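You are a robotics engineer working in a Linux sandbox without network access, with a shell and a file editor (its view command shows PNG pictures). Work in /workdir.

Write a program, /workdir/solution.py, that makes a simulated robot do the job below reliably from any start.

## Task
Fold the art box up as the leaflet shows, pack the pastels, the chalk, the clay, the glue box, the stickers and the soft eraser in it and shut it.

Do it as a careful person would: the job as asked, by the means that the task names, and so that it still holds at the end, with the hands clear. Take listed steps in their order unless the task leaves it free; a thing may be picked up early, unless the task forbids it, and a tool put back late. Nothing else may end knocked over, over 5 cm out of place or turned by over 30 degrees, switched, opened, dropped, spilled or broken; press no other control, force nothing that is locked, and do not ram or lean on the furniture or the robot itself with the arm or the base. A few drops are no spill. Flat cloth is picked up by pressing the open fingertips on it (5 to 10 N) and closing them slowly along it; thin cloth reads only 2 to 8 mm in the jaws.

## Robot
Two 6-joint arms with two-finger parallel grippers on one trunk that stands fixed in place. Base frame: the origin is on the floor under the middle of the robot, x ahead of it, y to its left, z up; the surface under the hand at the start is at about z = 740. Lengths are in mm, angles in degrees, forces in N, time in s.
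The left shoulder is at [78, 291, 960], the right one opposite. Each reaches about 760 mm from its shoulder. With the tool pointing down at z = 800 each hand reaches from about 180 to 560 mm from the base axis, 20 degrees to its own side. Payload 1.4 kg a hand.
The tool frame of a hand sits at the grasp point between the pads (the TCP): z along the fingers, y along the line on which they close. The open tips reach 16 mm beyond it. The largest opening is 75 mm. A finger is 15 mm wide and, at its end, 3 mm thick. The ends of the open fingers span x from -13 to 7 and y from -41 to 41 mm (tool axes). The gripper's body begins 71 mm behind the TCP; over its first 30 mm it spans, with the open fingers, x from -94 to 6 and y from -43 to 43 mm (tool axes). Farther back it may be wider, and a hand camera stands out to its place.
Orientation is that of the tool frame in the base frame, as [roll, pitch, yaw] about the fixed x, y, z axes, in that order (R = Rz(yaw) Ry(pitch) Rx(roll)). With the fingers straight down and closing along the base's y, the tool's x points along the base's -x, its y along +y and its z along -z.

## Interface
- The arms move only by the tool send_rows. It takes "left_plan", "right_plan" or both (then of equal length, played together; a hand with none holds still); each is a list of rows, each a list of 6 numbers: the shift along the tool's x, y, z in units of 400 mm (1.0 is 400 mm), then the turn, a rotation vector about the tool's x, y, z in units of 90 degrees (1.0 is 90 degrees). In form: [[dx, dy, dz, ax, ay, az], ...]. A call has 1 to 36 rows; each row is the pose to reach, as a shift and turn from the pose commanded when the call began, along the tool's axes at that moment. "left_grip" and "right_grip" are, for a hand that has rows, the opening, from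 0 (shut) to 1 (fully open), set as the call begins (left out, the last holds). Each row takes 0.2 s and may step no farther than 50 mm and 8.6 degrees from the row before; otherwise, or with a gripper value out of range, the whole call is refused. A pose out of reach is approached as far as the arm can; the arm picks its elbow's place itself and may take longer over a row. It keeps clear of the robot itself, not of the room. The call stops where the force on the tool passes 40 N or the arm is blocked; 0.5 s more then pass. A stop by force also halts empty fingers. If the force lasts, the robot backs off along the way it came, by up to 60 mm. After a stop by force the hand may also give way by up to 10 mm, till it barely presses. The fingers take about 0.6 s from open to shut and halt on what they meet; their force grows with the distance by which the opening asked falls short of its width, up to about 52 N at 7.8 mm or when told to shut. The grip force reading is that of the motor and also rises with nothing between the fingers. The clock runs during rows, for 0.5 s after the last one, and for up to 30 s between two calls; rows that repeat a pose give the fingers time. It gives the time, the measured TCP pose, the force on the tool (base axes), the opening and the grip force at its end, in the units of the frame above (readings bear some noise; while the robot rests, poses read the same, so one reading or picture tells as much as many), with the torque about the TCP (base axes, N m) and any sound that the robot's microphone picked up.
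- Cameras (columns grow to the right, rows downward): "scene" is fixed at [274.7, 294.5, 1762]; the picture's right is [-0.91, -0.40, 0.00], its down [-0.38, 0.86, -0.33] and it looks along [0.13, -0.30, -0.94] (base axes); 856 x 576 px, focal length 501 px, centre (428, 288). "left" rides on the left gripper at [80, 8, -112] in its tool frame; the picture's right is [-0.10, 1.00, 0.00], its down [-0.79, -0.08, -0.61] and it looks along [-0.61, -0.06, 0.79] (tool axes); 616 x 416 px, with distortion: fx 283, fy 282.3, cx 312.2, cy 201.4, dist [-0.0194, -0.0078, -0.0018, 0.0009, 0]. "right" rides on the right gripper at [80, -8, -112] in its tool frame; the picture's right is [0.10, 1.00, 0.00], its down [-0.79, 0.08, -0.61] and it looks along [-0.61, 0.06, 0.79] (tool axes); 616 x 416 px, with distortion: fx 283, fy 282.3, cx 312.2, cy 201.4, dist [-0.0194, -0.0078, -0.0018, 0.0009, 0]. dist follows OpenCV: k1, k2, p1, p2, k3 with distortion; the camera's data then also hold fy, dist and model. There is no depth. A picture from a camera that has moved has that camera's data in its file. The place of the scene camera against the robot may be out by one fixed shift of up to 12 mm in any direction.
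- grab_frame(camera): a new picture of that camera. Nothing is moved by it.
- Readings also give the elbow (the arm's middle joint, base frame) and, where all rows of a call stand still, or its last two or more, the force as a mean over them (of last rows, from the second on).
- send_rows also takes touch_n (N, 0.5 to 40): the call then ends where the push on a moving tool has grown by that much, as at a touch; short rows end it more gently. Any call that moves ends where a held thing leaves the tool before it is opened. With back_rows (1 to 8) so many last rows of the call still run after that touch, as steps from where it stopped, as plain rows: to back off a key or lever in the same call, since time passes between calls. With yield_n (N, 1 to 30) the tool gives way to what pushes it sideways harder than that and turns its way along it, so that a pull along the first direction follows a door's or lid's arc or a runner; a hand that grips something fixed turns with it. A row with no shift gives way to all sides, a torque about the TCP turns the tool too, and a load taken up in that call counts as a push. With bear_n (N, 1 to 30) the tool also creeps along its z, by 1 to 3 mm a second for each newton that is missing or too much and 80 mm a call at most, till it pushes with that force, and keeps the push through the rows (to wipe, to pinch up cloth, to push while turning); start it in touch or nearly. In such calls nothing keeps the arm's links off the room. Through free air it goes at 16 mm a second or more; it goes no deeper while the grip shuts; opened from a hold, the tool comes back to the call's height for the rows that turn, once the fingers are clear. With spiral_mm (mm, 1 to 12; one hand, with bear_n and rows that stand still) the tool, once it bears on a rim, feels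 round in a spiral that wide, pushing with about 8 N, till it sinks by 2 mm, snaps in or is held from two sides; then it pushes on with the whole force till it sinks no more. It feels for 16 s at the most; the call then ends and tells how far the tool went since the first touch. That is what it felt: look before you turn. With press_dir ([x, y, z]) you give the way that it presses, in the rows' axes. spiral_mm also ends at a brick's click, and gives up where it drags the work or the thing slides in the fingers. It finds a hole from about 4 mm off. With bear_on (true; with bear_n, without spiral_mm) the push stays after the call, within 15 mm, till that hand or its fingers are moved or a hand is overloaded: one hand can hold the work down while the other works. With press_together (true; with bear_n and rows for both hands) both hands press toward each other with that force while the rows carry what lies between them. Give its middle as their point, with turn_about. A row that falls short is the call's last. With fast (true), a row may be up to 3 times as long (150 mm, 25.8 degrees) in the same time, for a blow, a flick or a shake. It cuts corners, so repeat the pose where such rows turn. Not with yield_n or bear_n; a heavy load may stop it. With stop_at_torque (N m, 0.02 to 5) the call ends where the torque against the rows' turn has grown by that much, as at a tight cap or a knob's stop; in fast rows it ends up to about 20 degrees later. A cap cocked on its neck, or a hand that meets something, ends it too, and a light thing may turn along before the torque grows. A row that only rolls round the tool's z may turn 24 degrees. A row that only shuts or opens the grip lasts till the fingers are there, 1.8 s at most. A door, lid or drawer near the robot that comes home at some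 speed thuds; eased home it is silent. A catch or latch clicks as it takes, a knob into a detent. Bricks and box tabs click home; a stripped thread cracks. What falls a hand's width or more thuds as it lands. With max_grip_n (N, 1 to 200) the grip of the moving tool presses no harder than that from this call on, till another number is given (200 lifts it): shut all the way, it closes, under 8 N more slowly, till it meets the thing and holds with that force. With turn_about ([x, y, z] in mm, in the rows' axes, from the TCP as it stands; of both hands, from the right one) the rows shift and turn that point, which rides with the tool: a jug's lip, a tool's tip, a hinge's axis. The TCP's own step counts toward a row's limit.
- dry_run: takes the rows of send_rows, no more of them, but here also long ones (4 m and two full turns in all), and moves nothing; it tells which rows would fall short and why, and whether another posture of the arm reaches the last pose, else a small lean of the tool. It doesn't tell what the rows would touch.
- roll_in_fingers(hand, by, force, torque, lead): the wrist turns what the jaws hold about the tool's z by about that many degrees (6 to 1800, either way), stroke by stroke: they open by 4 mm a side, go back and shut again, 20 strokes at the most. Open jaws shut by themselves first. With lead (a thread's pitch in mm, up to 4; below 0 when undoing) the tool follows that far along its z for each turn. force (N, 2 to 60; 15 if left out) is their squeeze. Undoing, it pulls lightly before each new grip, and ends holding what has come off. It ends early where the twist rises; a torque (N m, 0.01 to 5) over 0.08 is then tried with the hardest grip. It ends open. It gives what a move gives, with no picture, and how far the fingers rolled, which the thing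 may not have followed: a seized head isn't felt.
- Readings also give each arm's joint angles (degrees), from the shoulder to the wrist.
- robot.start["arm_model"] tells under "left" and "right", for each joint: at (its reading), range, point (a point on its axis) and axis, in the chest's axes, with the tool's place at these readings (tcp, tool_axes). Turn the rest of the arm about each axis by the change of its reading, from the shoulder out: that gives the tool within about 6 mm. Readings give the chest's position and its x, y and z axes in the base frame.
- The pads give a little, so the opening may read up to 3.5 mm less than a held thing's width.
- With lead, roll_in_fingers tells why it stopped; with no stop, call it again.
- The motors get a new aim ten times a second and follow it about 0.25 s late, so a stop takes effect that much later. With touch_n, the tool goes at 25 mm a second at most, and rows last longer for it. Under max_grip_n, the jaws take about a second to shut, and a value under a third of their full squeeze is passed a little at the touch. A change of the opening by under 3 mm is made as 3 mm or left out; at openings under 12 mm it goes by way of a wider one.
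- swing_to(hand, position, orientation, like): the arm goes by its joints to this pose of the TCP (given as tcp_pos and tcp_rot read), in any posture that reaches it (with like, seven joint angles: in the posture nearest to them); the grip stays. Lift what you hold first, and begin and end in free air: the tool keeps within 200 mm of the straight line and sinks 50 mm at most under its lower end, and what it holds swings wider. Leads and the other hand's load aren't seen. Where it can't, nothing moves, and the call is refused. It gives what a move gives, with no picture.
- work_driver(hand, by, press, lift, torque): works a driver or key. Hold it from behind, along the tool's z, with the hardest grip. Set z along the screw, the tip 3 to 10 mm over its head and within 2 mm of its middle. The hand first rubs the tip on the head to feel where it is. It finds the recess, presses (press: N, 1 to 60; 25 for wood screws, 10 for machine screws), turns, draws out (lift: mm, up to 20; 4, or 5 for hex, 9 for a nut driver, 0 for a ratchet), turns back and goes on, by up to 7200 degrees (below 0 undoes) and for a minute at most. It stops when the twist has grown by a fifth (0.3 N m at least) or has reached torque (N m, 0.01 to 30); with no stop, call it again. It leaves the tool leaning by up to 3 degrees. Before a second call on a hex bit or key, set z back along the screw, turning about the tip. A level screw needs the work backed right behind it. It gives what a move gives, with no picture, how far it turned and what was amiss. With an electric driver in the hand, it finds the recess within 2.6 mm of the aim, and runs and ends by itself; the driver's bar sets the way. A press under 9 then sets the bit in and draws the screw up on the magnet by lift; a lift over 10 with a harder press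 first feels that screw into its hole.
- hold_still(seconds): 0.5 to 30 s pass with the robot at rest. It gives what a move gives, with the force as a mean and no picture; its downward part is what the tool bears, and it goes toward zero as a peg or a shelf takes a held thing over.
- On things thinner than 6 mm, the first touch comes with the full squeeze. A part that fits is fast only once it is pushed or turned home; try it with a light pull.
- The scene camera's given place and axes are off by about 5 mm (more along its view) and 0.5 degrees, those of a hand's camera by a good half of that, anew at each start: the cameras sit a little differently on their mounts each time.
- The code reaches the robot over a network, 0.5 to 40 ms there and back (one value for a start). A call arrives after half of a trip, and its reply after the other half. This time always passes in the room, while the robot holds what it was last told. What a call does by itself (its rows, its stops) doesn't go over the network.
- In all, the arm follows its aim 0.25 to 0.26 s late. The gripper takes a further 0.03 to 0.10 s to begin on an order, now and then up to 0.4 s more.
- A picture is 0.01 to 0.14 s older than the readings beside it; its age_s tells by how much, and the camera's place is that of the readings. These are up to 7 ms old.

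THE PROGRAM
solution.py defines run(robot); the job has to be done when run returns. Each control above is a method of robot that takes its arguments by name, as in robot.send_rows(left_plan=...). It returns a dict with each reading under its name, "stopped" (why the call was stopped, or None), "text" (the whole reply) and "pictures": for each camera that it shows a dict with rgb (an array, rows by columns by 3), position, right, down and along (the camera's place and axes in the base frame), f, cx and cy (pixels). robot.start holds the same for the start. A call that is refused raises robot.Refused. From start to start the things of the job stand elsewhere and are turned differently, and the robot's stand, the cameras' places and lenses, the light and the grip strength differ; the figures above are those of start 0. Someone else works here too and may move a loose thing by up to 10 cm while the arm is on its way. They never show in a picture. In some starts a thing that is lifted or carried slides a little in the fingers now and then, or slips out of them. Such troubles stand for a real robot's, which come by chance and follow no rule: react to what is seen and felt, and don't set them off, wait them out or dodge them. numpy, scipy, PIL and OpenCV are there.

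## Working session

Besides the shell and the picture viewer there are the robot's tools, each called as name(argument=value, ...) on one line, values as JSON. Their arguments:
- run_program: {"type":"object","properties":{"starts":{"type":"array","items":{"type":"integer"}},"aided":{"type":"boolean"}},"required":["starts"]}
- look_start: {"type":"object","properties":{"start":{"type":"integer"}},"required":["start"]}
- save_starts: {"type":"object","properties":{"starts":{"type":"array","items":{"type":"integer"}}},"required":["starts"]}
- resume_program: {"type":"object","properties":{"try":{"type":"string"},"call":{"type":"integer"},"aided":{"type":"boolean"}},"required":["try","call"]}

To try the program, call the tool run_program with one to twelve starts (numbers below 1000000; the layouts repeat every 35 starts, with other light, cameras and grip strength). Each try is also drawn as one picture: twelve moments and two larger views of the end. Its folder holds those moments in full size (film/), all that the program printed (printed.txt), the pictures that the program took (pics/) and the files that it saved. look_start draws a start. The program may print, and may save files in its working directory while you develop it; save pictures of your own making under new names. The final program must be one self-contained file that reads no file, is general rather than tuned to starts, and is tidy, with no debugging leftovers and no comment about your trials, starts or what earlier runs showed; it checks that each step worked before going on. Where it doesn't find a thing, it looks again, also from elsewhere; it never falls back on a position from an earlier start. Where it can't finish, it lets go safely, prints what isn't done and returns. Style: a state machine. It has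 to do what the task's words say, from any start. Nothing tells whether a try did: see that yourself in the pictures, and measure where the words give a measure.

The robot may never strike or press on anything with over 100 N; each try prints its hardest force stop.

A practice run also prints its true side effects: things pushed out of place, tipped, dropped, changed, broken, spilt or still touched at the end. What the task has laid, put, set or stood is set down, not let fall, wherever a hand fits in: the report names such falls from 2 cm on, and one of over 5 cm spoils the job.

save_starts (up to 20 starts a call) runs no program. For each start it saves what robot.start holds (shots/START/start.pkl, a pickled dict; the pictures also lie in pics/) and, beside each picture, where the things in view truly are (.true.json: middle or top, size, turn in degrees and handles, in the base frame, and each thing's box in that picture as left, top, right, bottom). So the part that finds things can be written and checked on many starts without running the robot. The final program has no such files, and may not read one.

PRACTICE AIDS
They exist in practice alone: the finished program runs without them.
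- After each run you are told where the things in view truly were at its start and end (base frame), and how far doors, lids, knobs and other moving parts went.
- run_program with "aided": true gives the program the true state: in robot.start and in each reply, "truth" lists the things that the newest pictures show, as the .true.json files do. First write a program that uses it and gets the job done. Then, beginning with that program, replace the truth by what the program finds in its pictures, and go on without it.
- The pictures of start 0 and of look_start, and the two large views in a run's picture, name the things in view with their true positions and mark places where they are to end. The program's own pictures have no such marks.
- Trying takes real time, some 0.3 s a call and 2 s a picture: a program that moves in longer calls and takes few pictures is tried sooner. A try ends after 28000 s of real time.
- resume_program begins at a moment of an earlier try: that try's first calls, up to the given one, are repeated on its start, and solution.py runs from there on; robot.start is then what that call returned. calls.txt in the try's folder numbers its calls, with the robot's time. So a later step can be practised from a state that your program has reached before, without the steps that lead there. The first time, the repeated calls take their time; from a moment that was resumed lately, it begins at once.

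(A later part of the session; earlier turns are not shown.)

```bash
cd /workdir; cat src/i_survey.py src/e_track.py
```

```text
# ---------------------------------------------------------------- looking round

# where the left hand stands to look round (x, y, heading, pitch); the right one stands opposite, but not as far out
STATIONS = ((330, 230, -55, 5), (350, 300, -5, 15), (340, 310, 40, 5), (260, 470, 15, 0), (320, 310, -10, -15))
MORE_STATIONS = ((430, 330, 25, 10), (440, 200, -20, 5), (280, 320, 70, -10), (400, 330, -40, -10))


class Lost(Trouble):
    """The pictures do not show the box near where it was."""


class Lookout(Body):
    """Finds the box, the things and the table, and keeps track of them."""
    table = None
    strays = frozenset()  # the things that have been noticed to lie elsewhere than they did

    def rest(self, arm):
        """Takes an arm out of the way, to its own side."""
        if gap(arm.goal, REST[arm.side]).max() > 1:
            self.travel(arm, REST[arm.side])

    def look_round(self, stations):
        """Pictures of the whole table, from both hands and from the scene camera."""
        views = []
        for x, y, heading, pitch in stations:
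            for arm in (self.left, self.right):
                out, turn = (y, heading) if arm.name == 'left' or y < 400 else (330, 0)
                station = pose([x, -out * arm.kin.sign, 965], hand_down(-turn * arm.kin.sign, pitch))
                if self.margin(arm, [station], OPEN)[0] > 0:
                    with contextlib.suppress(NoWay):
                        self.travel(arm, station, OPEN)
            views += [self.see(self.left.camera), self.see(self.right.camera)]
            views += [self.see(self.scene)] if abs(heading) > 5 else []
        return views

    def look_at_blank(self, arm, count=5):
        """Pictures of the blank's corners from postures that differ as much as they can."""
        random = np.random.default_rng(0)
        corners = [app(self.box.floor, [x, y, 0]) for x in (-110, 110) for y in (-120, 120)]
        poses = np.array([tip_at(corners[k % 4], hand_down(*random.uniform([-100, -30, -30], [100, 30, 30])),
                                 (-20, 0, random.uniform(130, 220))) for k in range(600)])
        poses = poses[self.margin(arm, poses, OPEN, touching=()) > 20]
        postures, chosen = arm.solve(poses)[0], []
        spacing = np.linalg.norm(postures - postures.mean(0), axis=1)
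        for _ in range(min(count, len(poses))):
            chosen.append(spacing.argmax())
            spacing = np.linalg.norm(postures[:, None] - postures[chosen], axis=-1).min(1)
        views = []
        while chosen:
            chosen.sort(key=lambda k: -np.linalg.norm(postures[k] - arm.q))
            self.travel(arm, poses[chosen.pop()])
            views.append(self.see(arm.camera))
        self.rest(arm)
        return views

    def look(self, doubt=ON_TABLE, earlier=(), **ranges):
        """Brings the box up to date from all three cameras; if its edges are not where they were, it is sought anew."""
        before = self.box
        if doubt is not IN_HAND:
            self.box = self.box.but(on_table(*self.box.floor[:2, 3], yaw_of(self.box.floor)))
        self.views = [self.see(camera) for camera in (self.scene, self.left.camera, self.right.camera)] + list(earlier)
        box = track(self.box, self.views, ranges, doubt).box
        share = borne_out(box, self.views)
        if share < 0.55 and doubt is not IN_HAND:
            self.log('  lost', round(share, 2))
            for view in self.views:
                view.pose = view.expected()
            other = track(locate(self.box, self.views), self.views, ranges, 2.5 * ON_TABLE).box
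            box = other if borne_out(other, self.views) > share + 0.1 else box
            if borne_out(box, self.views) < 0.35:
                raise Lost('the box is not where it was')
        self.box = box
        self.blocks.update({name: Block(box.floor @ inv(before.floor) @ block.pose, block.size)
                            for name, block in self.blocks.items() if name in THINGS and before.holds(block)})
        self.notice_moves(self.views)

    def notice_moves(self, views):
        """Finds again the things on the table that some pictures show to have moved; tells whether there are any."""
        moved = {}
        for name, before in self.blocks.items():
            if name in THINGS and not self.box.holds(before) and has_left(name, before, views):
                block = find_thing(name, self.table.crop(views, self.box), self.box, self.things(but=name), cells_near(before, 130))
                if block and block.size == before.size and gap(block.pose, before.pose)[0] > 20:
                    moved[name] = block
                    self.log('  moved', name, before.pose[:2, 3].round(), block.pose[:2, 3].round())
        self.blocks.update(moved)
        self.strays = self.strays.union(moved)
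        return bool(moved)

    def seek_box(self):
        """Looks all round for a box that has strayed far."""
        self.box = locate(self.box, self.look_round(STATIONS), 3)
        for arm in (self.left, self.right):
            self.rest(arm)

    def vantage(self, arm, middle, sights, shun, roam=0):
        """A pose, unlike those of the views in shun, from which the hand's camera best sees something round a point.

        For a view, sights gives each part's points that are in sight and how many it has in all.
        """
        random = np.random.default_rng(len(shun))
        poses = np.array([tip_at(middle, hand_down(*random.uniform([-130, -25, -25], [130, 30, 25])),
                                 random.uniform([-20, -40, 90], [30, 40, 210])) for _ in range(300)])
        poses[:, :2, 3] += random.uniform(-roam, roam, (len(poses), 2))
        poses = poses[self.margin(arm, poses, OPEN, touching=()) > 15][:60]
        partner, view = self.other(arm), copy.copy(arm.camera.latest)
        centres, radii = partner.kin.balls(partner.q, partner.opening)

        def worth(T):
            view.pose, shares = T @ arm.camera.seat, []
            for points, count in sights(view):
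                rays, balls = points - view.pose[:3, 3], centres - view.pose[:3, 3]
                along = np.clip(rays @ balls.T / (rays ** 2).sum(1, keepdims=True), 0, 1)
                shares.append(np.sqrt((np.linalg.norm(along[..., None] * rays[:, None] - balls, axis=-1) > radii + 12).all(1).sum() / count))
            alike = sum(np.exp(-np.linalg.norm(view.pose[:3, 3] - other.pose[:3, 3]) / 80) for other in shun)
            return np.mean(shares) + min(shares) - alike - gap(T, arm.pose) @ [0.0005, 0.002]

        return max(poses, key=worth, default=arm.pose)

    def face_panels(self, arm, ranges, shun=()):
        """Takes a hand to where its camera sees some panels wherever they are in their ranges."""
        states = [self.box] + [self.box.but(**{name: ends[k] for name, ends in ranges.items()}) for k in (0, 1)]

        def sights(view):
            return [(edges.points[edges.panel == k], (RIM_PANEL == k).sum()) for box in states
                    for edges in [visible_edges(box, view, np.isin(NAMES, list(ranges)))] for k in map(NAMES.index, ranges)]

        self.travel(arm, self.vantage(arm, np.mean([box.corners(name).mean(0) for box in states for name in ranges], 0), sights, shun), OPEN)

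    def face_thing(self, arm, name, shun=()):
        """Takes a hand to where its camera sees a thing and the room round it."""
        block = self.blocks[name]
        points = np.vstack([Block(block.pose, np.add(block.size, [more, more, 0])).corners() for more in (0, 12, 24)])

        def sights(view):
            sight = in_sight(view, block.pose[:3, 3], self.box, self.things(but=name))
            return [(points[sample(sight, view.project(points)[None])[0] > 0.5], len(points))]

        self.travel(arm, self.vantage(arm, block.pose[:3, 3], sights, shun), OPEN)

    def look_at_gap(self, views):
        """Pictures of the part of the table within reach that the views show least of."""
        points = np.dstack([GRID, np.full(GRID.shape[:2], TABLE + 10)])
        arms = self.left, self.right
        wanted = (self.table.top() & ~footprint(self.box) & (TRUNK.room(points + [0, 0, 100], 0) > 0)
                  & (np.minimum(*(stretch(arm, points) for arm in arms)) < 320))
        wanted = wanted / (1 + from_above(self.table.crop(views, self.box), [1] * len(views))[1]) ** 2
        middle = points.reshape(-1, 3)[cv2.GaussianBlur(wanted, (0, 0), 25 / CELL).argmax()]
        spots = points[(wanted > wanted.max() / 3) & (np.linalg.norm(points - middle, axis=-1) < 120)][::5]
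        arm = min(arms, key=lambda arm: np.linalg.norm(middle - arm.kin.base))

        def sights(view):
            open_to_view = TRUNK.room(np.linspace(spots, view.pose[:3, 3], 12), 5).min(0) > 0
            return [(spots[open_to_view & (sample(view.free, view.project(spots)[None])[0] > 0.5)], len(spots))]

        found = []
        with contextlib.suppress(NoWay):
            for _ in range(2 * bool(len(spots))):
                self.travel(arm, self.vantage(arm, middle, sights, found + views[-2:], 150), OPEN)
                found.append(self.see(arm.camera))
        return found

    def inspect(self, arm, doubt=ON_TABLE, **ranges):
        """Measures some creases with the help of a free hand, from one place after another till they are seen well."""
        earlier, expected = [], self.box.angles
        for _ in range(3):
            self.box = self.box.but(**expected)
            self.face_panels(arm, ranges, earlier)
            self.look(doubt, earlier, **ranges)
            earlier.append(arm.camera.latest)
            evidence = [support(self.box, self.views, np.isin(NAMES, name)) for name in ranges]
            self.log('  evidence', np.round(evidence).tolist())
            if all(found > max(0.5 * count, 8) for found, count in evidence):
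                return

    def things(self, but=None):
        return [block for name, block in self.blocks.items() if name in THINGS and name != but]

    def find_near(self, name, views, looks):
        """A thing that is near where it was, from these pictures and at least so many looks of the nearer hand."""
        before, near = self.blocks[name], cells_near(self.blocks[name], 160)
        arm = min((self.left, self.right), key=lambda arm: gap(arm.pose, before.pose)[0])
        for look in range(4):
            if look:
                with contextlib.suppress(NoWay):
                    self.face_thing(arm, name, [view for view in views if view.camera is arm.camera])
                views += [self.see(arm.camera), self.see(self.scene)]
            if views and look >= looks:
                block = find_thing(name, self.table.crop(views, self.box), self.box, self.things(but=name), near, before.pose[2, 3] - TABLE)
                if block and (lies_flat(block, self.things(but=name)) or look > 1):
                    return block
        return None

    def search(self, names, views, rounds, where):
        """These things as they are found in the cells where, looking from more places while one is missing."""
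        found, others = {}, [block for name, block in self.blocks.items() if name in THINGS and name not in names]
        for stations in (*rounds, None, None):
            if len(found) < len(names):
                views += self.look_at_gap(views) if stations is None else self.look_round(stations)
                cropped = self.table.crop(views, self.box)
                blocks = {name: find_thing(name, cropped, self.box, others, where) for name in names if name not in found}
                found.update({name: block for name, block in blocks.items() if block})
        for arm in (self.left, self.right):
            self.rest(arm)
        return found

    def find_again(self, name, views=(), looks=0):
        """Brings a thing up to date: from close by if it is near where it was, else by looking all round."""
        views = list(views)
        block = self.find_near(name, views, looks) if name in self.blocks else None
        block = block or self.search([name], views, (STATIONS, MORE_STATIONS), self.table.top()).get(name)
        self.found(name, views, block)
        if block is None:
            if name in self.blocks and not self.box.holds(self.blocks[name]):
                del self.blocks[name]
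            raise Trouble(f'the {name} is not to be seen')
        self.blocks[name] = block

    def survey(self):
        for arm in (self.left, self.right):
            self.anchor(arm)
        views = self.look_round(STATIONS)
        self.record(views)
        blank = find_blank(views)
        if blank is None:
            views += self.look_round(MORE_STATIONS)
            blank = find_blank(views)
        if blank is None:
            raise Trouble('the flat box is not to be seen')
        if blank.floor[1, 1] < 0 and self.mirror == 1:
            self.reset(-1)
            return 'survey'
        self.box = blank
        self.table = self.blocks['table'] = Table(views, blank, [])
        views += self.look_at_blank(self.right) + self.look_at_blank(self.left)
        self.box = calibrate(blank, views, 2)[0]
        self.record(views)
        self.blocks.update(self.search(THINGS, views, ((), MORE_STATIONS), self.table.top() & ~footprint(self.box)))
        self.table = self.blocks['table'] = Table(views, self.box, self.things())
        self.record(views)
        return 'plan_work'


# ---------------------------------------------------------------- fitting the box to pictures

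NAMES = list(PANELS)


def lineage(name):
    """A panel and those that it hangs on."""
    return [name] + (lineage(PANELS[name].parent) if PANELS[name].parent else [])


def rim_points():
    """Points round each panel: its number, their place and outward way, and the panel whose crease they lie on."""
    flat, rows = Box(np.eye(4)), []
    for number, (name, panel) in enumerate(PANELS.items()):
        for a, b in zip(panel.outline, np.roll(panel.outline, -1, 0)):
            length = np.linalg.norm(b - a)
            count, outward = int(length / 5.5), unit(b - a)[::-1] * [1, -1]
            for part in (np.arange(count) + 0.5) / max(count, 1):
                place = a + (b - a) * (2 + part * (length - 4)) / length
                beyond, crease = app(flat[name], [*place + 0.5 * outward, 0]), 0
                for other, neighbour in PANELS.items():
                    joined = neighbour.parent == name or panel.parent == other
                    if joined and outside(neighbour.outline, app(inv(flat[other]), beyond)) < 0:
                        crease = max(number, NAMES.index(other))
                if name != 'inner' or outward[0] < 0.9 or not 36 < abs(place[1]) < 78:  # the tabs are left out
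                    rows.append((number, *place, 0, *outward, 0, crease))
    rows = np.array(rows)
    return rows[:, 0].astype(int), rows[:, 1:4], rows[:, 4:7], rows[:, 7].astype(int)


def half_planes(outline):
    outward = unit(np.roll(outline, -1, 0) - outline)[:, ::-1] * [1, -1]
    return np.resize(np.c_[outward, (outward * outline).sum(1)], (6, 3))


RIM_PANEL, RIM_PLACE, RIM_OUTWARD, RIM_CREASE = rim_points()
HALF_PLANES = np.array([half_planes(panel.outline) for panel in PANELS.values()])
CARRIES = {name: np.array([name in lineage(other) for other in NAMES]) for name in NAMES}
Edges = namedtuple('Edges', 'panel points pixels normals')


def rim_of(box, beyond=0):
    """The rim points of all panels, moved outward by beyond."""
    frames = np.array([box[name] for name in NAMES])[RIM_PANEL]
    return np.einsum('nij,nj->ni', frames[:, :3, :3], RIM_PLACE + beyond * RIM_OUTWARD) + frames[:, :3, 3]


def visible_edges(box, view, panels=CARRIES['floor']):
    """The points on the rims of these panels that the picture should show as edges."""
    frames, eye = np.array([box[name] for name in NAMES]), view.pose[:3, 3]
    folded = np.array([True] + [abs(box.angles[name]) > 25 for name in NAMES[1:]])
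    eyes = np.einsum('kij,ki->kj', frames[:, :3, :3], eye - frames[:, :3, 3])
    chosen = folded[RIM_CREASE] & panels[RIM_PANEL]
    panel = RIM_PANEL[chosen]
    R, face = frames[panel, :3, :3], np.sign(eyes[panel, 2:]) * [0, 0, CARD / 2]
    points = np.einsum('nij,nj->ni', R, RIM_PLACE[chosen] + face) + frames[panel, :3, 3]
    outward = np.einsum('nij,nj->ni', R, RIM_OUTWARD[chosen])
    pixels = view.project(points)
    along = view.project(points + np.cross(outward, R[:, :, 2])) - pixels
    normals = unit(along[:, ::-1] * [1, -1] + 1e-9)
    normals *= np.sign((normals * (view.project(points + outward) - pixels)).sum(1, keepdims=True))
    seen = sample(view.free, np.r_[pixels, [[-9, -9]]][None])[0, :-1] > 0.5
    seen &= np.abs(eyes[panel, 2]) > 0.08 * np.linalg.norm(points - eye, axis=1)
    panel, points, pixels, normals = panel[seen], points[seen], pixels[seen], normals[seen]
    local = (points - frames[:, None, :3, 3]) @ frames[:, :3, :3]
    behind = local[..., 2] * np.sign(eyes[:, 2:]) < -0.5
    part = np.where(behind, local[..., 2], 0) / np.where(behind, local[..., 2] - eyes[:, 2:], 1)
    crossing = local[..., :2] + part[..., None] * (eyes[:, None, :2] - local[..., :2])
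    covered = (crossing @ np.swapaxes(HALF_PLANES[..., :2], 1, 2) - HALF_PLANES[:, None, :, 2]).max(-1) < 1.5
    seen = ~(behind & covered).any(0)
    return Edges(panel[seen], points[seen], pixels[seen], normals[seen])


def support(box, views, panels=CARRIES['floor'], radius=2):
    """How many points of these panels' rims lie on edges in the pictures, and how many should."""
    found = count = 0
    for view in views:
        edges = visible_edges(box, view, panels)
        if len(edges.panel):
            strength = view.steps_across(edges.pixels, edges.normals, radius).max(1)
            found, count = found + (strength ** 2 / (strength ** 2 + 0.06 ** 2)).sum(), count + len(strength)
    return found, count


def borne_out(box, views):
    """The share of the box's edges that the pictures show."""
    found, count = support(box, views)
    return found / max(count, 1)


def match(view, edges, radius, outline=False):
    """How far along its normal each point is from the likeliest edge, and how sure that edge is."""
    strength = view.steps_across(edges.pixels, edges.normals, radius, outline)
    before, here, after = strength[:, :-2], strength[:, 1:-1], strength[:, 2:]
    sure = here ** 2 / (here ** 2 + 0.08 ** 2) * (here >= before) * (here > after)
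    best = np.argmax(sure * np.exp(-0.7 * (np.arange(-radius, radius + 1) / radius) ** 2), 1)
    before, here, after, sure = (a[np.arange(len(best)), best] for a in (before, here, after, sure))
    return best - radius + 0.5 * (before - after) / np.minimum(before - 2 * here + after, -1e-6) * (sure > 0), sure


def rates(view, edges, T):
    """How fast each point moves along its normal as it is shifted along and turned about the axes of T."""
    shifts = np.stack([((view.project(edges.points + 0.1 * axis) - edges.pixels) * edges.normals).sum(1) / 0.1
                       for axis in T[:3, :3].T], 1)
    return np.c_[shifts, np.radians(np.cross(app(inv(T), edges.points), shifts))]


Fit = namedtuple('Fit', 'box spread information')


def refine(box, views, spread, radii, wobble=None, panels=CARRIES['floor'], outline=False):
    """Moves the box, its creases and the views till the edges agree.

    spread gives how far off the floor (six values) and each crease may be, and the fit tells what is left of that.
    """
    creases = [name for name in spread if name != 'floor']
    first = 6 + len(creases)
    sigmas = np.r_[spread.get('floor', np.full(6, 1e-3)), [spread[name] for name in creases],
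                   np.ravel([view.camera.wobble if wobble is None else wobble for view in views])]
    prior, moved, information = np.diag(1 / sigmas ** 2), np.zeros(len(sigmas)), 0
    for radius in radii:
        slopes, errors, weights = [np.zeros((0, len(sigmas)))], [[]], [[]]
        for k, view in enumerate(views):
            edges = visible_edges(box, view, panels)
            if len(edges.panel):
                slope = np.zeros((len(edges.panel), len(sigmas)))
                slope[:, :6] = rates(view, edges, box.floor)
                for j, name in enumerate(creases):
                    slope[:, 6 + j] = -rates(view, edges, box[name])[:, 4] * CARRIES[name][edges.panel]
                slope[:, first + 6 * k:first + 6 * k + 6] = -rates(view, edges, view.pose)
                error, sure = match(view, edges, radius, outline)
                slopes, errors, weights = slopes + [slope], errors + [error], weights + [sure]
        slope, error, weight = np.vstack(slopes), np.concatenate(errors), np.concatenate(weights)
        step = np.zeros(len(sigmas))
        for scale in np.geomspace(radius, max(radius / 5, 0.7), 6):
            trust = weight / (1 + ((error - slope @ step) / scale) ** 2) ** 1.5 / (2 + scale ** 2)
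            information = slope.T @ (slope * trust[:, None])
            step = np.linalg.solve(information + prior, slope.T @ (trust * error) - prior @ moved)
        moved += step
        box = box.but(box.floor @ twist(step[:6]), **{name: box.angles[name] + step[6 + j] for j, name in enumerate(creases)})
        for view, shift in zip(views, step[first:].reshape(-1, 6)):
            view.pose = view.pose @ twist(shift)
    left = np.sqrt(np.diag(np.linalg.inv(information + prior)))
    return Fit(box, {'floor': left[:6], **dict(zip(creases, left[6:]))}, information)


def seek(box, views, crease, low, high):
    """The box with a crease at the angle between low and high that the pictures bear out best."""
    def score(angle):
        found, count = support(box.but(**{crease: angle}), views, CARRIES[crease], radius=4)
        return found - 0.55 * count - 0.1 * abs(angle - box.angles[crease])

    return box.but(**{crease: max(np.arange(low, high + 1, 2 if crease in ('back', 'lid') else 4.0), key=score)})


ON_TABLE, IN_HAND = np.array([5, 5, 0.3, 0.2, 0.2, 2]), np.array([4, 4, 3, 3, 1.5, 2])


def track(box, views, ranges, doubt):
    """Fits the box to new pictures. The creases in ranges may be anywhere in them, and the floor is off by doubt."""
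    known = ~np.any([CARRIES[name] for name in ranges] + [np.zeros(len(NAMES), bool)], 0)
    box = refine(box, views, {'floor': doubt}, (14, 10, 7, 5, 3), panels=known).box
    for name in ranges:
        box = seek(box, views, name, *ranges[name])
    spread = {name: 6 if name in ranges else 1.5 for name in NAMES[1:] if name in ranges or box.angles[name]}
    return refine(box, views, {'floor': doubt / 2, **spread}, (6, 4, 3, 2))


def locate(box, views, scale=1):
    """The box, moved to where its panels best cover what looks like card; a larger scale seeks farther."""
    points = app(inv(box.floor), rim_of(box, -8))[::6]
    floors = np.array([box.floor @ pose([x, y, 0], R) for R in map(Rz, scale * np.arange(-42, 43, 6))
                       for x, y in itertools.product(scale * np.arange(-132, 133, 12), repeat=2)])
    points = points @ np.swapaxes(floors[:, :3, :3], 1, 2) + floors[:, None, :3, 3]
    scores = sum(sample((view.card - 2 * view.like((0, 0), 0.15) - 0.5) * view.free, view.project(points)).sum(1) for view in views)
    return box.but(floors[scores.argmax()])


def swivel(box, view, most):
    """The camera's turn that best puts card within the flat blank's outline and wood beyond it, and its score."""
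    inner, outer = rim_of(box, -10), rim_of(box, 10)
    rim = np.flatnonzero(box.room(outer, 0) > 4)[::2]
    angles = np.array(list(itertools.product(np.linspace(-most, most, 13), repeat=3)))
    turns = Rotation.from_rotvec(angles, degrees=True).as_matrix()
    evidence = cv2.GaussianBlur(view.blank * view.free, (0, 0), 2)
    inner, outer = (sample(evidence, view.project(app(view.pose, app(inv(view.pose), points[rim]) @ turns)))
                    for points in (inner, outer))
    scores = (np.minimum(inner, -outer) + np.minimum(inner, 0)).sum(1) - 3 * ((angles / most) ** 2).sum(1)
    return pose(R=turns[scores.argmax()]), scores.max()


HAND_MOUNT_DOUBT, SCENE_MOUNT_DOUBT = np.repeat([2, 0.3], 3), np.repeat([8, 0.5], 3)
ARM_DOUBT = np.array([0.7, 0.6, 0.6, 3.5, 2.5, 3, 2, 3.5, 2, 0.3, 0.4])


def calibrate(box, views, doubt):
    """Fits the arms' errors, the cameras' mounts and the flat blank's place to pictures of the blank.

    doubt is how many degrees off the hands' views may be; the scene camera is always near its given place.
    """
    sightings = []
    for view in views:
        view.pose = view.expected() if view.camera.arm else view.given
        view.pose = view.pose @ swivel(box, view, doubt if view.camera.arm else 1.5)[0]
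        fit = refine(box, [view], {}, (20, 14, 9, 6, 4, 2, 2), np.repeat([20, 3], 3), outline=True)
        found, count = support(box, [view], radius=1)
        if found > max(25, 0.65 * count):
            spread = np.linalg.inv(fit.information[6:, 6:] + 1e-4 * np.eye(6)) + np.diag(view.camera.wobble ** 2) / 2
            sightings.append((view, inv(box.floor) @ view.pose, np.linalg.cholesky(np.linalg.inv(spread)).T))
    cameras = list(dict.fromkeys(view.camera for view in views))
    sigmas = np.ravel([np.r_[HAND_MOUNT_DOUBT if camera.arm else SCENE_MOUNT_DOUBT, ARM_DOUBT] for camera in cameras])

    def unpack(x):
        return {camera: (row[:6], camera.arm and Kinematics(camera.arm.side, row[6:]))
                for camera, row in zip(cameras, x[3:].reshape(len(cameras), -1))}

    def misses(x):
        floor, values = on_table(*x[:3]), unpack(x)
        rows = [root @ untwist(inv(floor @ seen) @ view.expected(*values[view.camera])) for view, seen, root in sightings]
        return np.concatenate([row / (1 + row @ row / 30) ** 0.35 for row in rows] + [x[3:] / sigmas, (x[:3] - start[:3]) / 50])

    start = np.r_[box.floor[:2, 3], yaw_of(box.floor),
                  np.ravel([np.r_[camera.mount, camera.arm.kin.errors if camera.arm else 0 * ARM_DOUBT] for camera in cameras])]
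    x = optimize.least_squares(misses, start, max_nfev=12).x
    for camera, (camera.mount, kin) in unpack(x).items():
        if camera.arm:
            camera.arm.kin = kin
    for view in views:
        view.pose = view.expected()
    return box.but(on_table(*x[:3])), [view for view, _, _ in sightings]
```

```bash
cd /workdir; cat src/h_moves.py; cat src/c_box.py
```

```text
# ---------------------------------------------------------------- the hands' paths, in the box's frame

FRONT_GRIP = aim(DOWN, [-1, 0, 0])
FRONT_HOLD = tip_at([0, -83.2, 18], FRONT_GRIP)
REST = {'left': pose([330, 300, 960], FRONT_GRIP), 'right': pose([330, -300, 960], FRONT_GRIP)}


def placed(box):
    """The same box in its own frame."""
    return box.but(np.eye(4))


# One way to do something: at each step of its path the box's state, the jaws' opening and the other hand's pose.
Way = namedtuple('Way', 'worth states path openings partner', defaults=[None])


def poses_of(path):
    return np.array([step.pose for step in path])


def hand_down(heading=0, pitch=0, roll=0, spin=0):
    """Fingers down with the camera looking along heading; pitch tips them ahead and roll to the left."""
    return Rz(heading) @ Ry(-pitch) @ Rx(roll) @ Rz(spin) @ FRONT_GRIP


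def press_path(x, y, R, force):
    """The fingertips come down on the card and hold it on the table."""
    T = tip_at([x, y, CARD / 2], R)
    return [Step(up(T, 40)), Step(up(T, 8)), Step(T), Step(T, (0, 0, -force))]


HOOK_OPENING = 40
# lift of the card, lean, roll and heading of the hand, push along the card and across it, advance under the card
HOOK_SIDE = ((4, 8, -4, 8, 4.5, 0.5, 0), (4, 8, 25, 8, 4.5, 0.5, 0), (7, 18, 25, -3, 4.5, 0.7, 0),
             (15, 22, 25, -3, 4, 1, 3), (22, 35, 28, 0, 2, 1.5, 10), (25, 42, 28, 0, 0, 1.5, 28))
HOOK_FRONT = ((7, 8, -4, 8, 7, 1.5, 0), (7, 8, 25, 8, 7, 1.5, 0), (11, 18, 25, -3, 7, 2, 0), (22, 25, 20, -3, 5, 3, 5),
              (40, 30, 10, 0, 2, 3, 14), (65, 20, 0, 0, 0, 3, 18), (92, 0, 0, 0, 0, 3, 20))


def hook_path(edge, reach, stages):
    """One fingertip comes down beside an edge that lies on the table, bears on it, lifts it and slips under it.

    The frame edge lies on the table with x into the card, which turns about a crease that is reach away.
    """
    corner = (-7.3, -HOOK_OPENING / 2, TIP[2])

    def at(lift, lean, roll, heading, push, across, advance, height=0):
        R = Rz(heading) @ Ry(-lean) @ Rx(-roll) @ aim(DOWN, [0, 1, 0])
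        radius = reach - advance
        T = tip_at([reach - radius * cos(lift), 0, radius * sin(lift) + height], R, corner)
        return Step(T, Ry(lift) @ [push, 0, across], corner).moved(edge)

    flat = (0, 8, -4, 8)
    return [at(*flat, 0, 0, -10, 35), at(*flat, 0, 0, -8, 10), at(*flat, 0, 0, -8), at(*flat, 0, -3, -8),
            at(*flat, 0, -3, 0), at(*flat, stages[0][4], -3, 0)] + [at(*stage) for stage in stages]


def front_hook_path(along):
    return hook_path(pose([along, -196.6, -CARD / 2], Rz(90)), 110, HOOK_FRONT)


SIDE_EDGE = pose([-154.3, 15, -CARD / 2])
SIDE_HOOK = hook_path(SIDE_EDGE, 255.8, HOOK_SIDE)
SIDE_GRIP = pinch(24, -15, -28, -1)
CENTRING = pose([0, -18, 0])  # takes the middle of the jaws to the card that the hooking finger carries


def about_far(angle):
    """The motion that turns the blank up about the far side's crease."""
    return about([101.5, 0, 0], Ry(angle))


def turned_up(grip, angle):
    """The hand that holds the near side, with the blank turned up farther by an angle; the hand turns less."""
    return tip_at(app(about_far(angle) @ grip, TIP), Ry(angle / 3) @ grip[:3, :3])


@functools.cache
def far_press_ways():
    """The right hand's ways to hold the far side down while the left turns the blank up."""
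    states = [Box(about_far(angle), {'far': angle}) for angle in (0, 0, 25, 47)]
    hook = [SIDE_HOOK[0].pose, SIDE_HOOK[7].pose, SIDE_HOOK[-1].pose, turned_up(SIDE_HOOK[-1].pose @ CENTRING, 27)]
    return [Way(-pitch / 6 - abs(spin) / 30, states, press_path(126, -65, hand_down(heading, pitch, 0, spin), 18), [0] * 4, hook)
            for pitch, heading, spin in itertools.product((30, 38, 46, 54), (85, 65, 45, 25), range(-75, 76, 25))]


def carry_path(start, end, slip=0):
    """The hand drags the blank between two places by its near side and folds that; its grip may be off by slip."""
    stages = [(0, 75, 45), (0.25, 79, 41), (0.5, 83, 37), (0.75, 87, 33), (1, 90, 30), (1, 90, -2)]
    stages += [(1, angle, -3) for angle in (100, 110, 118)] + [(1, angle, -1) for angle in (105, 90, 72)]
    path = [up(Box(blend(start, end, part), {'near': angle})['near'] @ pose([slip, 0, 0]) @ SIDE_GRIP, height)
            for part, angle, height in stages]
    return path + [path[-1] @ pose([0, 0, -50])]


def side_push_paths(box, side):
    """One finger raises a side by its edge, then pushes it far over so that it springs back upright."""
    box, out = placed(box), 1 if side == 'far' else -1
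    start, opening = box.angles[side], 40

    def turned(angle):
        return (box.but(**{side: angle})[side] @ pinch(0, 0, -28 * out, -out))[:3, :3]

    finger = opening / 2 * np.sign(turned(90)[0, 1] * out)

    def by_edge(angle, turn, height, clear=0, force=0):
        R, edge = turned(turn), app(box.but(**{side: angle})[side], [52.8, -20 * out, 0])
        point = (-3, finger, TIP[2] + (edge[2] + CARD / 2 - height) / R[2, 2])
        return Step(tip_at(edge + [clear * out, 0, 0], R, point), (-force * sin(turn) * out, 0, force * cos(turn)), point)

    def by_face(angle, force=0, u=42, n=-CARD / 2):
        face, point = box.but(**{side: angle})[side], (5, finger, TIP[2])
        return Step(tip_at(app(face, [u, -15 * out, n]), turned(90), point), face[:3, 2] * force, point)

    if start < 40:
        begin = by_edge(start, 80, 6, 10)
        way = [Step(up(begin.pose, 70)), begin, by_edge(start, 80, 5, 0, 2), by_edge(35, 80, 10, 0, 6),
               by_edge(50, 80, 17, 0, 8), by_edge(70, 85, 24, 0, 7), by_edge(88, 90, 32, 0, 6), by_face(100, 6, 34),
               by_face(112, 6, 34), by_face(95, 2, 34), by_edge(75, 90, 34), by_edge(58, 90, 34, 6)]
        start = 58
    else:
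        begin = by_edge(start, 90, 34, 12)
        way = [Step(up(begin.pose, 45)), begin]
    way += [by_edge(min(start, 80), 90, 36), by_edge(80, 90, 42, 0, 1.5)]
    way += [by_face(*stage) for stage in ((92, 2.5), (105, 4), (120, 5.5), (135, 6.5), (145, 11), (155, 17), (165, 21))]
    back = [by_face(*stage) for stage in ((150, 8), (135, 3), (120, 2), (105, 1), (92, 0))]
    return way, back + [by_face(84, n=-5), Step(up(by_face(84, n=-8).pose, 45))]


def roll_paths(box):
    """The inner finger rolls the inner wall over the ears; each path comes with the opening of the jaws.

    A wall that has sprung back half rolled is too limp to stand up by that, so the outer finger holds it upright.
    """
    box = placed(box)

    def inner(front, roll, lean, opening, force=0, shift=(0, 0, 0)):
        wall, point = box.but(front=front, top=roll / 2, inner=roll / 2)['inner'], (-3, opening / 2 + 1.5, TIP[2])
        return Step(tip_at(app(wall, [40, 0, -3]) + shift, Rx(lean) @ FRONT_GRIP, point), wall[:3, 2] * force, point)

    def outer(front, height, lean, opening, force=0, shift=(0, 0, 0)):
        wall, point = box.but(front=front)['front'], (-3, -opening / 2, TIP[2])
        return Step(tip_at(app(wall, [height, 0, -CARD / 2]) + shift, Rx(lean) @ FRONT_GRIP, point), wall[:3, 2] * force, point)

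    start, rolled = box.angles['front'], max(box.angles['top'] + box.angles['inner'], 0)
    raising = [(front, force) for front, force in ((60, 1.5), (75, 2), (90, 3)) if front > start]
    if rolled > 80:
        way = [outer(start, 42, 30, 60, shift=shift) for shift in ((0, -18, 65), (0, -16, 2), (0, 0, 0))]
        way += [outer(front, 42, 30, 60, force) for front, force in raising]
        return [(way, 60)] + [([outer(90, height, 0, w, 3)], w) for height, w in ((38, 42), (28, 35), (21, 28))]
    leans = {15: 30, 30: 28, 45: 26, 60: 22, 75: 18, 90: 14, 105: 8}
    shifts = (0, -32, 40 + rolled / 4), (0, -30 + rolled / 8, -4 + rolled / 4), (0, 0, 0)
    way = [inner(start, rolled, 30, 60, shift=shift) for shift in shifts]
    way += [inner(front, rolled, 30, 60, force) for front, force in raising]
    way += [inner(90, roll, lean, 60, 7) for roll, lean in leans.items() if roll > rolled]
    return [(way, 60)] + [([inner(90, roll, lean, w, 7)], w) for roll, lean, w in ((120, 0, 56), (135, -8, 50), (150, -14, 42))]


def clamp_step(depth, lean=0, force=0, y=-83.2):
    """The jaws that deep over the doubled front wall, leaning about its top."""
    point = (0, 0, TIP[2] - depth)
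    return Step(tip_at([0, y, 53], Rx(lean) @ FRONT_GRIP, point), (0, 0, -force), point)


FOLD_OPENING, FOLD_ENTRY = 44, 45
FLAP_GRIPS = [pinch(32, v, slant, camera) for v, slant in ((-50, -40), (0, -20), (0, 0), (0, 20), (50, 40)) for camera in (1, -1)]


def course(box, farthest, rest, floor=None):
    """The states of the box on its way to the farthest angles, and on to those at which it is let go."""
    def toward(first, angles, part):
        return first.but(**{name: first.angles[name] * (1 - part) + angle * part for name, angle in angles.items()})

    states = [toward(box, farthest, part) for part in np.linspace(0, 1, 13)]
    if floor is not None:
        states = [state.but(blend(box.floor, floor, min(k / 6, 1))) for k, state in enumerate(states)]
    return states + [toward(states[-1], rest, part) for part in np.linspace(0, 1, 6)[1:]]


def let_go_at(farthest):
    """Where to let go of a crease: a little before the angle to which it springs back."""
    return farthest / 2 + 16


def tilted(floor, angle):
    """The floor, turned up about its front edge."""
    return floor @ about([0, -88, -CARD / 2], Rx(angle))


def fold_way(panel, grip, worth, states):
    """The hand slips over a panel and follows it through the states."""
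    path, clear = [box[panel] @ grip for box in states], pose([0, 0, -FOLD_ENTRY])
    return Way(worth, states[:1] + states + states[-1:], steps([path[0] @ clear] + path + [path[-1] @ clear]),
               [FOLD_OPENING] * 2 + [3] * (len(states) - 1) + [25])


def ear_ways(box, ear, ends=(146, 140, 100, 85, 70)):
    """The ways to twist an ear in: all at once, or only part of the way."""
    box, upward = placed(box), np.sign(box[ear][2, 1])
    now = box.angles[ear]
    return [fold_way(ear, pinch(43, 7 * upward, slant * upward, camera), (end - 146) / 2 - lead / 4,
                     course(box.but(**{ear: now + lead}), {ear: end}, {ear: let_go_at(end)}))
            for slant in (78, 90, 105) for camera in (1, -1) for lead in (0, 10) for end in ends if end > now + 45]


FLOOR_PRESS = press_path(0, 78, aim([0.2, -0.7, -1], [0, 1, 0]), 20)


def sweep_way(box, ear, lean, camera):
    """One finger sweeps an ear round into the box, and the jaws press it flat on its side wall."""
    box = placed(box)
    side, end = np.sign(box[ear][:2, 3])
    R = aim([0, -sin(lean) * end, -cos(lean)], [0, camera * end, 0])
    start = min(box.angles[ear], 20)
    stages = [(start, 24, 62)] + [(angle, 11, 62) for angle in np.linspace(start, 135, 9)]
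    path = []
    for angle, clear, opening in stages:
        frame, point = box.but(**{ear: angle})[ear], (-7, np.sign(-side * R[0, 1]) * (opening / 2 + 5), TIP[2] - 18)
        push = 0.5 + max(angle, 0) / 150 if clear < 20 else 0
        path.append(Step(tip_at([*app(frame, [35, 0, -clear])[:2], 46], R, point), frame[:3, 2] * push, point))
    shut = tip_at([side * 100, end * 47, 28], R)
    angles, _, openings = zip(stages[0], *stages, (178, 0, 0), (90, 0, 40))
    return Way(lean * camera / 30, [box.but(**{ear: angle}) for angle in angles],
               [Step(up(path[0].pose, 55))] + path + [Step(shut), Step(up(shut, 60))], openings)


def sweep_ways(box, ear):
    return [sweep_way(box, ear, lean, camera) for lean in (0, 15, 30) for camera in (1, -1)]


# the back wall's and the lid's angles, the fingertips' distance from the lid's crease and face, their lean and push
LID_RAISING = ((45, 0, 142, 11, 60, 0.3), (60, 4, 135, 5, 60, 0.5), (70, 8, 110, 4, 58, 0.8), (80, 10, 85, 4, 56, 1),
               (90, 12, 70, 4, 55, 1.5))
LID_LOWERING = ((90, 22, 75, 4, 55, 1.8), (90, 35, 85, 4, 52, 1.9), (90, 50, 100, 4, 46, 1.9), (90, 63, 112, 3, 40, 1.9))
LID_TUCKING = ((90, 70, 116, 3, 35, 5), (90, 78, 118, 3, 35, 8))
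HORN_OPENING, HORN_LEANS = 21, (44, 20)


def lid_step(box, heading, back, lid, along, clear, lean, force):
    """The shut fingers push on the lid's outer face."""
    face = placed(box).but(back=back, lid=lid)['lid']
    return Step(tip_at(app(face, [along, 0, -clear]), Rz(heading) @ Rx(-lean) @ FRONT_GRIP), face[:3, 2] * force)


def horn_step(lean, depth=8, push=0, press=0):
    """The leaning jaws straddle the front wall: one finger stops the box, and the other is a shoehorn for the flap."""
    point = (0, HORN_OPENING / 2, TIP[2] - depth)
    return Step(tip_at([0, -78.4, 54.5], Rx(lean) @ FRONT_GRIP, point), (0, push, -press), point)


def closing_ways(box):
    """The left hand's ways to push the lid shut, with what the right hand does meanwhile."""
    ways, box = [], placed(box)
    stages = [(box.angles['back'], 0, 145, 22, 60, 0), *LID_RAISING, *LID_LOWERING, *LID_TUCKING, (90, 90, 118, 2, 35, 0)]
    states = [box.but(back=back, lid=lid) for back, lid, *_ in stages[:1] + stages]
    far, steep = (horn_step(lean).pose for lean in HORN_LEANS)
    partner = [FRONT_HOLD] * (2 + len(LID_RAISING)) + [far] * len(LID_LOWERING) + [steep] * len(LID_TUCKING) + [far @ pose([0, 0, -35])]
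    for heading in (0, -15, 15, -30, 30):
        path = [lid_step(box, heading, *stage) for stage in stages]
        ways.append(Way(-abs(heading) / 4, states, [Step(path[0].pose @ pose([0, 0, -45]))] + path, [0] * len(states), partner))
    return ways


FRONT_HOOKS = (0, 30, 60)


@functools.cache
def tray_ways(along):
    """For each step of making the tray, the ways of which the right hand needs one while the left holds the floor."""
    flat = Box(np.eye(4))
    tray = flat.but(near=89, far=89, front=44)
    paths = [sum(side_push_paths(flat.but(far=20), 'far'), []), sum(side_push_paths(flat.but(near=62), 'near'), []),
             sum([path for path, _ in roll_paths(tray)], []) + [clamp_step(29, -13), clamp_step(36)], front_hook_path(along)]
    choices = [[Way(0, [flat] * len(path), path, [HOOK_OPENING] * len(path))] for path in paths]
    for ear in ('far_front_ear', 'near_front_ear'):
        choices += [ear_ways(tray.but(front=0, **{ear: now}), ear, [end]) for now, end in ((-38, 70), (45, 140))]
    return [[way._replace(partner=[FLOOR_PRESS[-1].pose] * len(way.path)) for way in ways] for ways in choices]


@functools.cache
def low_sweep(along):
    """The balls (x, y, z, radius) of the right hand that pass low over the table as it makes the tray."""
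    hand = Kinematics('right').hand(HOOK_OPENING)
    swept = np.vstack([np.c_[app(T, hand[:, :3]), hand[:, 3]] for ways in tray_ways(along)[:4] for T in poses_of(ways[0].path)])
    return swept[swept[:, 2] - swept[:, 3] < 30]


Grasp = namedtuple('Grasp', 'worth pose held width')  # the hand in the thing's frame as it comes, and as it holds it


def grasps(size):
    """The ways to grip a lying thing from above."""
    found = []
    for turn, pitch, roll in itertools.product((0, 90, 180, 270), (0, -12, 12, -24, 24, -34, 34, -43, 43), (0, -7, 7, -14, 14)):
        width = size[1 - turn // 90 % 2]
        if width < 62 and width * abs(sin(roll)) < size[2] - 7:
            point = 0, 0, 3 + 7 * abs(sin(pitch)) + width / 2 * abs(sin(roll)) - size[2] / 2
            worth = -abs(pitch) / 5 - abs(roll) / 2 - (width - size[1]) / 8
            found.append(Grasp(worth, tip_at(point, hand_down(turn, pitch, roll)), tip_at(point, hand_down(turn, pitch)), width))
    return found


# How the fingers may stand on something: their lean away from the shoulder, the hand's spin and the lean's bearing.
# At a great lean only the fingers' flat side grips.
STANCES = [(pitch, 0, 0) for pitch in (0, -15, 18, 32)] + list(itertools.product([41], (0, 90, -90), [0]))
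ALL_STANCES = [(pitch, spin, turn) for pitch in (-50, -42, -30, -15, 0, 18, 32, 42, 50, 60) for spin in (0, 20, -20, 50, -50, 70, -70, 90, -90)
               for turn in (0, 15, -15, 30, -30, 45, -45, 60, -60) if abs(pitch) < 45 or abs(spin) == 90]


def stretch(arm, points):
    """How much nearer to an arm's shoulder or farther from it points lie than is best for it."""
    return np.abs(np.linalg.norm((points - arm.kin.base)[..., :2], axis=-1) - 420)


def pokes(arm, points, pitch, spin, turn):
    """The shut fingers on each of some points, in one stance; they touch with their lower edge."""
    headings = [bearing(point - arm.kin.base) + turn for point in points]
    return np.array([tip_at(point + Rz(heading) @ [6 * sin(pitch), 0, 4 * abs(sin(pitch))], hand_down(heading, pitch, 0, spin))
                     for point, heading in zip(points, headings)])


def handle_on(block, way):
    """Where to press on a thing to draw it along a way without tipping it, and by how much that may be missed."""
    lead = 0.9 * block.size[2] * unit(way) @ block.pose[:3, :2]  # how far ahead of the fingers it bears on the table
    return -lead / 2, (block.size[:2] - np.abs(lead)) / 2


def pull_along(poses, force):
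    return force * (DOWN + 0.4 * unit(app(poses[-1], TIP) - app(poses[0], TIP) + 1e-6))


def drag_path(poses, force):
    """The fingers come down on something, press on it and draw it along."""
    pull = pull_along(poses, force)
    return steps([up(poses[0], 40), up(poses[0], 8), Step(poses[0], force * DOWN)] + [Step(T, pull) for T in poses[1:]])


# ---------------------------------------------------------------- the box

TABLE, CARD = 740.0, 2.8
Panel = namedtuple('Panel', 'parent hinge heading outline')


def strip(length, width, end_width=None):
    end_width = end_width or width
    return np.array([(0, -width / 2), (length, -end_width / 2), (length, end_width / 2), (0, width / 2)])


def flipped(outline):
    return outline[::-1] * [1, -1]


EAR = np.array([(0, -23.2), (59.9, -23.2), (59.9, 14.5), (39.9, 24.5), (0, 24.5)])
WING = np.array([(0, -75.5), (12.9, -71.8), (27.9, -56.4), (44.6, -26.8), (44.6, 57.8), (0, 75.3)])

# The box's frame lies in the middle of its floor, x across the box and y toward the lid. A panel's frame lies in
# the middle of its crease, u away from the crease, v along it and n toward the inside. Hinge and heading place the
# crease on the parent. The near side is the one toward the robot.
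PANELS = {
    'floor': Panel(None, (0, 0), 0, rectangle(203, 173.2)),
    'far': Panel('floor', (101.5, 0), 0, strip(52.8, 166.4)),
    'near': Panel('floor', (-101.5, 0), 180, strip(52.8, 166.4)),
    'far_front_ear': Panel('far', (26.4, -83.2), -90, EAR),
    'far_back_ear': Panel('far', (26.4, 83.2), 90, flipped(EAR)),
    'near_front_ear': Panel('near', (26.4, 83.2), 90, flipped(EAR)),
    'near_back_ear': Panel('near', (26.4, -83.2), -90, EAR),
    'front': Panel('floor', (0, -86.6), -90, strip(53.1, 203)),
    'top': Panel('front', (53.1, 0), 0, strip(6.8, 198)),
    'inner': Panel('top', (6.8, 0), 0, strip(50.1, 197.2, 191.4)),
    'back': Panel('floor', (0, 86.6), 90, strip(53.1, 203)),
    'lid': Panel('back', (53.1, 0), 0, strip(163.1, 194.2)),
    'flap': Panel('lid', (163.1, 0), 0, strip(45, 184.4, 160.6)),
    'far_wing': Panel('lid', (81.5, -97.1), -90, WING),
    'near_wing': Panel('lid', (81.5, 97.1), 90, flipped(WING)),
}


class Box:
    """Where the box's floor is and how far each crease is folded."""

    def __init__(self, floor, angles=()):
        self.floor = floor
        self.angles = {**dict.fromkeys(list(PANELS)[1:], 0.0), **dict(angles)}
        self.frames = {'floor': floor}

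    def but(self, floor=None, **angles):
        return Box(self.floor if floor is None else floor, {**self.angles, **angles})

    def __getitem__(self, name):
        """The pose of a panel."""
        if name not in self.frames:
            panel = PANELS[name]
            self.frames[name] = self[panel.parent] @ pose([*panel.hinge, 0], Rz(panel.heading) @ Ry(-self.angles[name]))
        return self.frames[name]

    def corners(self, name):
        outline = PANELS[name].outline
        return app(self[name], np.c_[outline, np.zeros(len(outline))])

    def holds(self, block):
        """Whether the middle of a thing is over the floor."""
        return outside(self.corners('floor')[:, :2], block.pose[:3, 3]) < 0

    def room(self, centres, radii, skip=(), touching=()):
        """Each ball's distance from the nearest panel, up to 40 mm; the fingers may meet those in touching."""
        room = np.full(centres.shape[:-1], 40.0)
        radii = np.broadcast_to(radii, room.shape)
        for name, panel in PANELS.items():
            if name not in skip:
                local = app(inv(self[name]), centres)
                low, high = panel.outline.min(0), panel.outline.max(0)
                near = np.linalg.norm(local - np.clip(local, [*low, 0], [*high, 0]), axis=-1) - radii < 40
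                near[..., :FINGER_BALLS] &= name not in touching
                local = local[near]
                distance = np.hypot(np.maximum(outside(panel.outline, local), 0), local[:, 2])
                room[near] = np.minimum(room[near], distance - radii[near] - CARD / 2)
        return room


def on_table(x, y, yaw):
    """The pose of the box's floor lying on the table."""
    return pose([x, y, TABLE + CARD / 2], Rz(yaw))


def pinch(u, v, slant, camera):
    """A grip in a panel's frame: the fingertips at (u, v), the hand leaning from u toward v by slant.

    The hand's camera is on the side of v with camera = 1 and on the other with -1.
    """
    c, s = cos(slant), sin(slant)
    return tip_at([u, v, 0], aim([-c, -s, 0], [-s * camera, c * camera, 0]))
```

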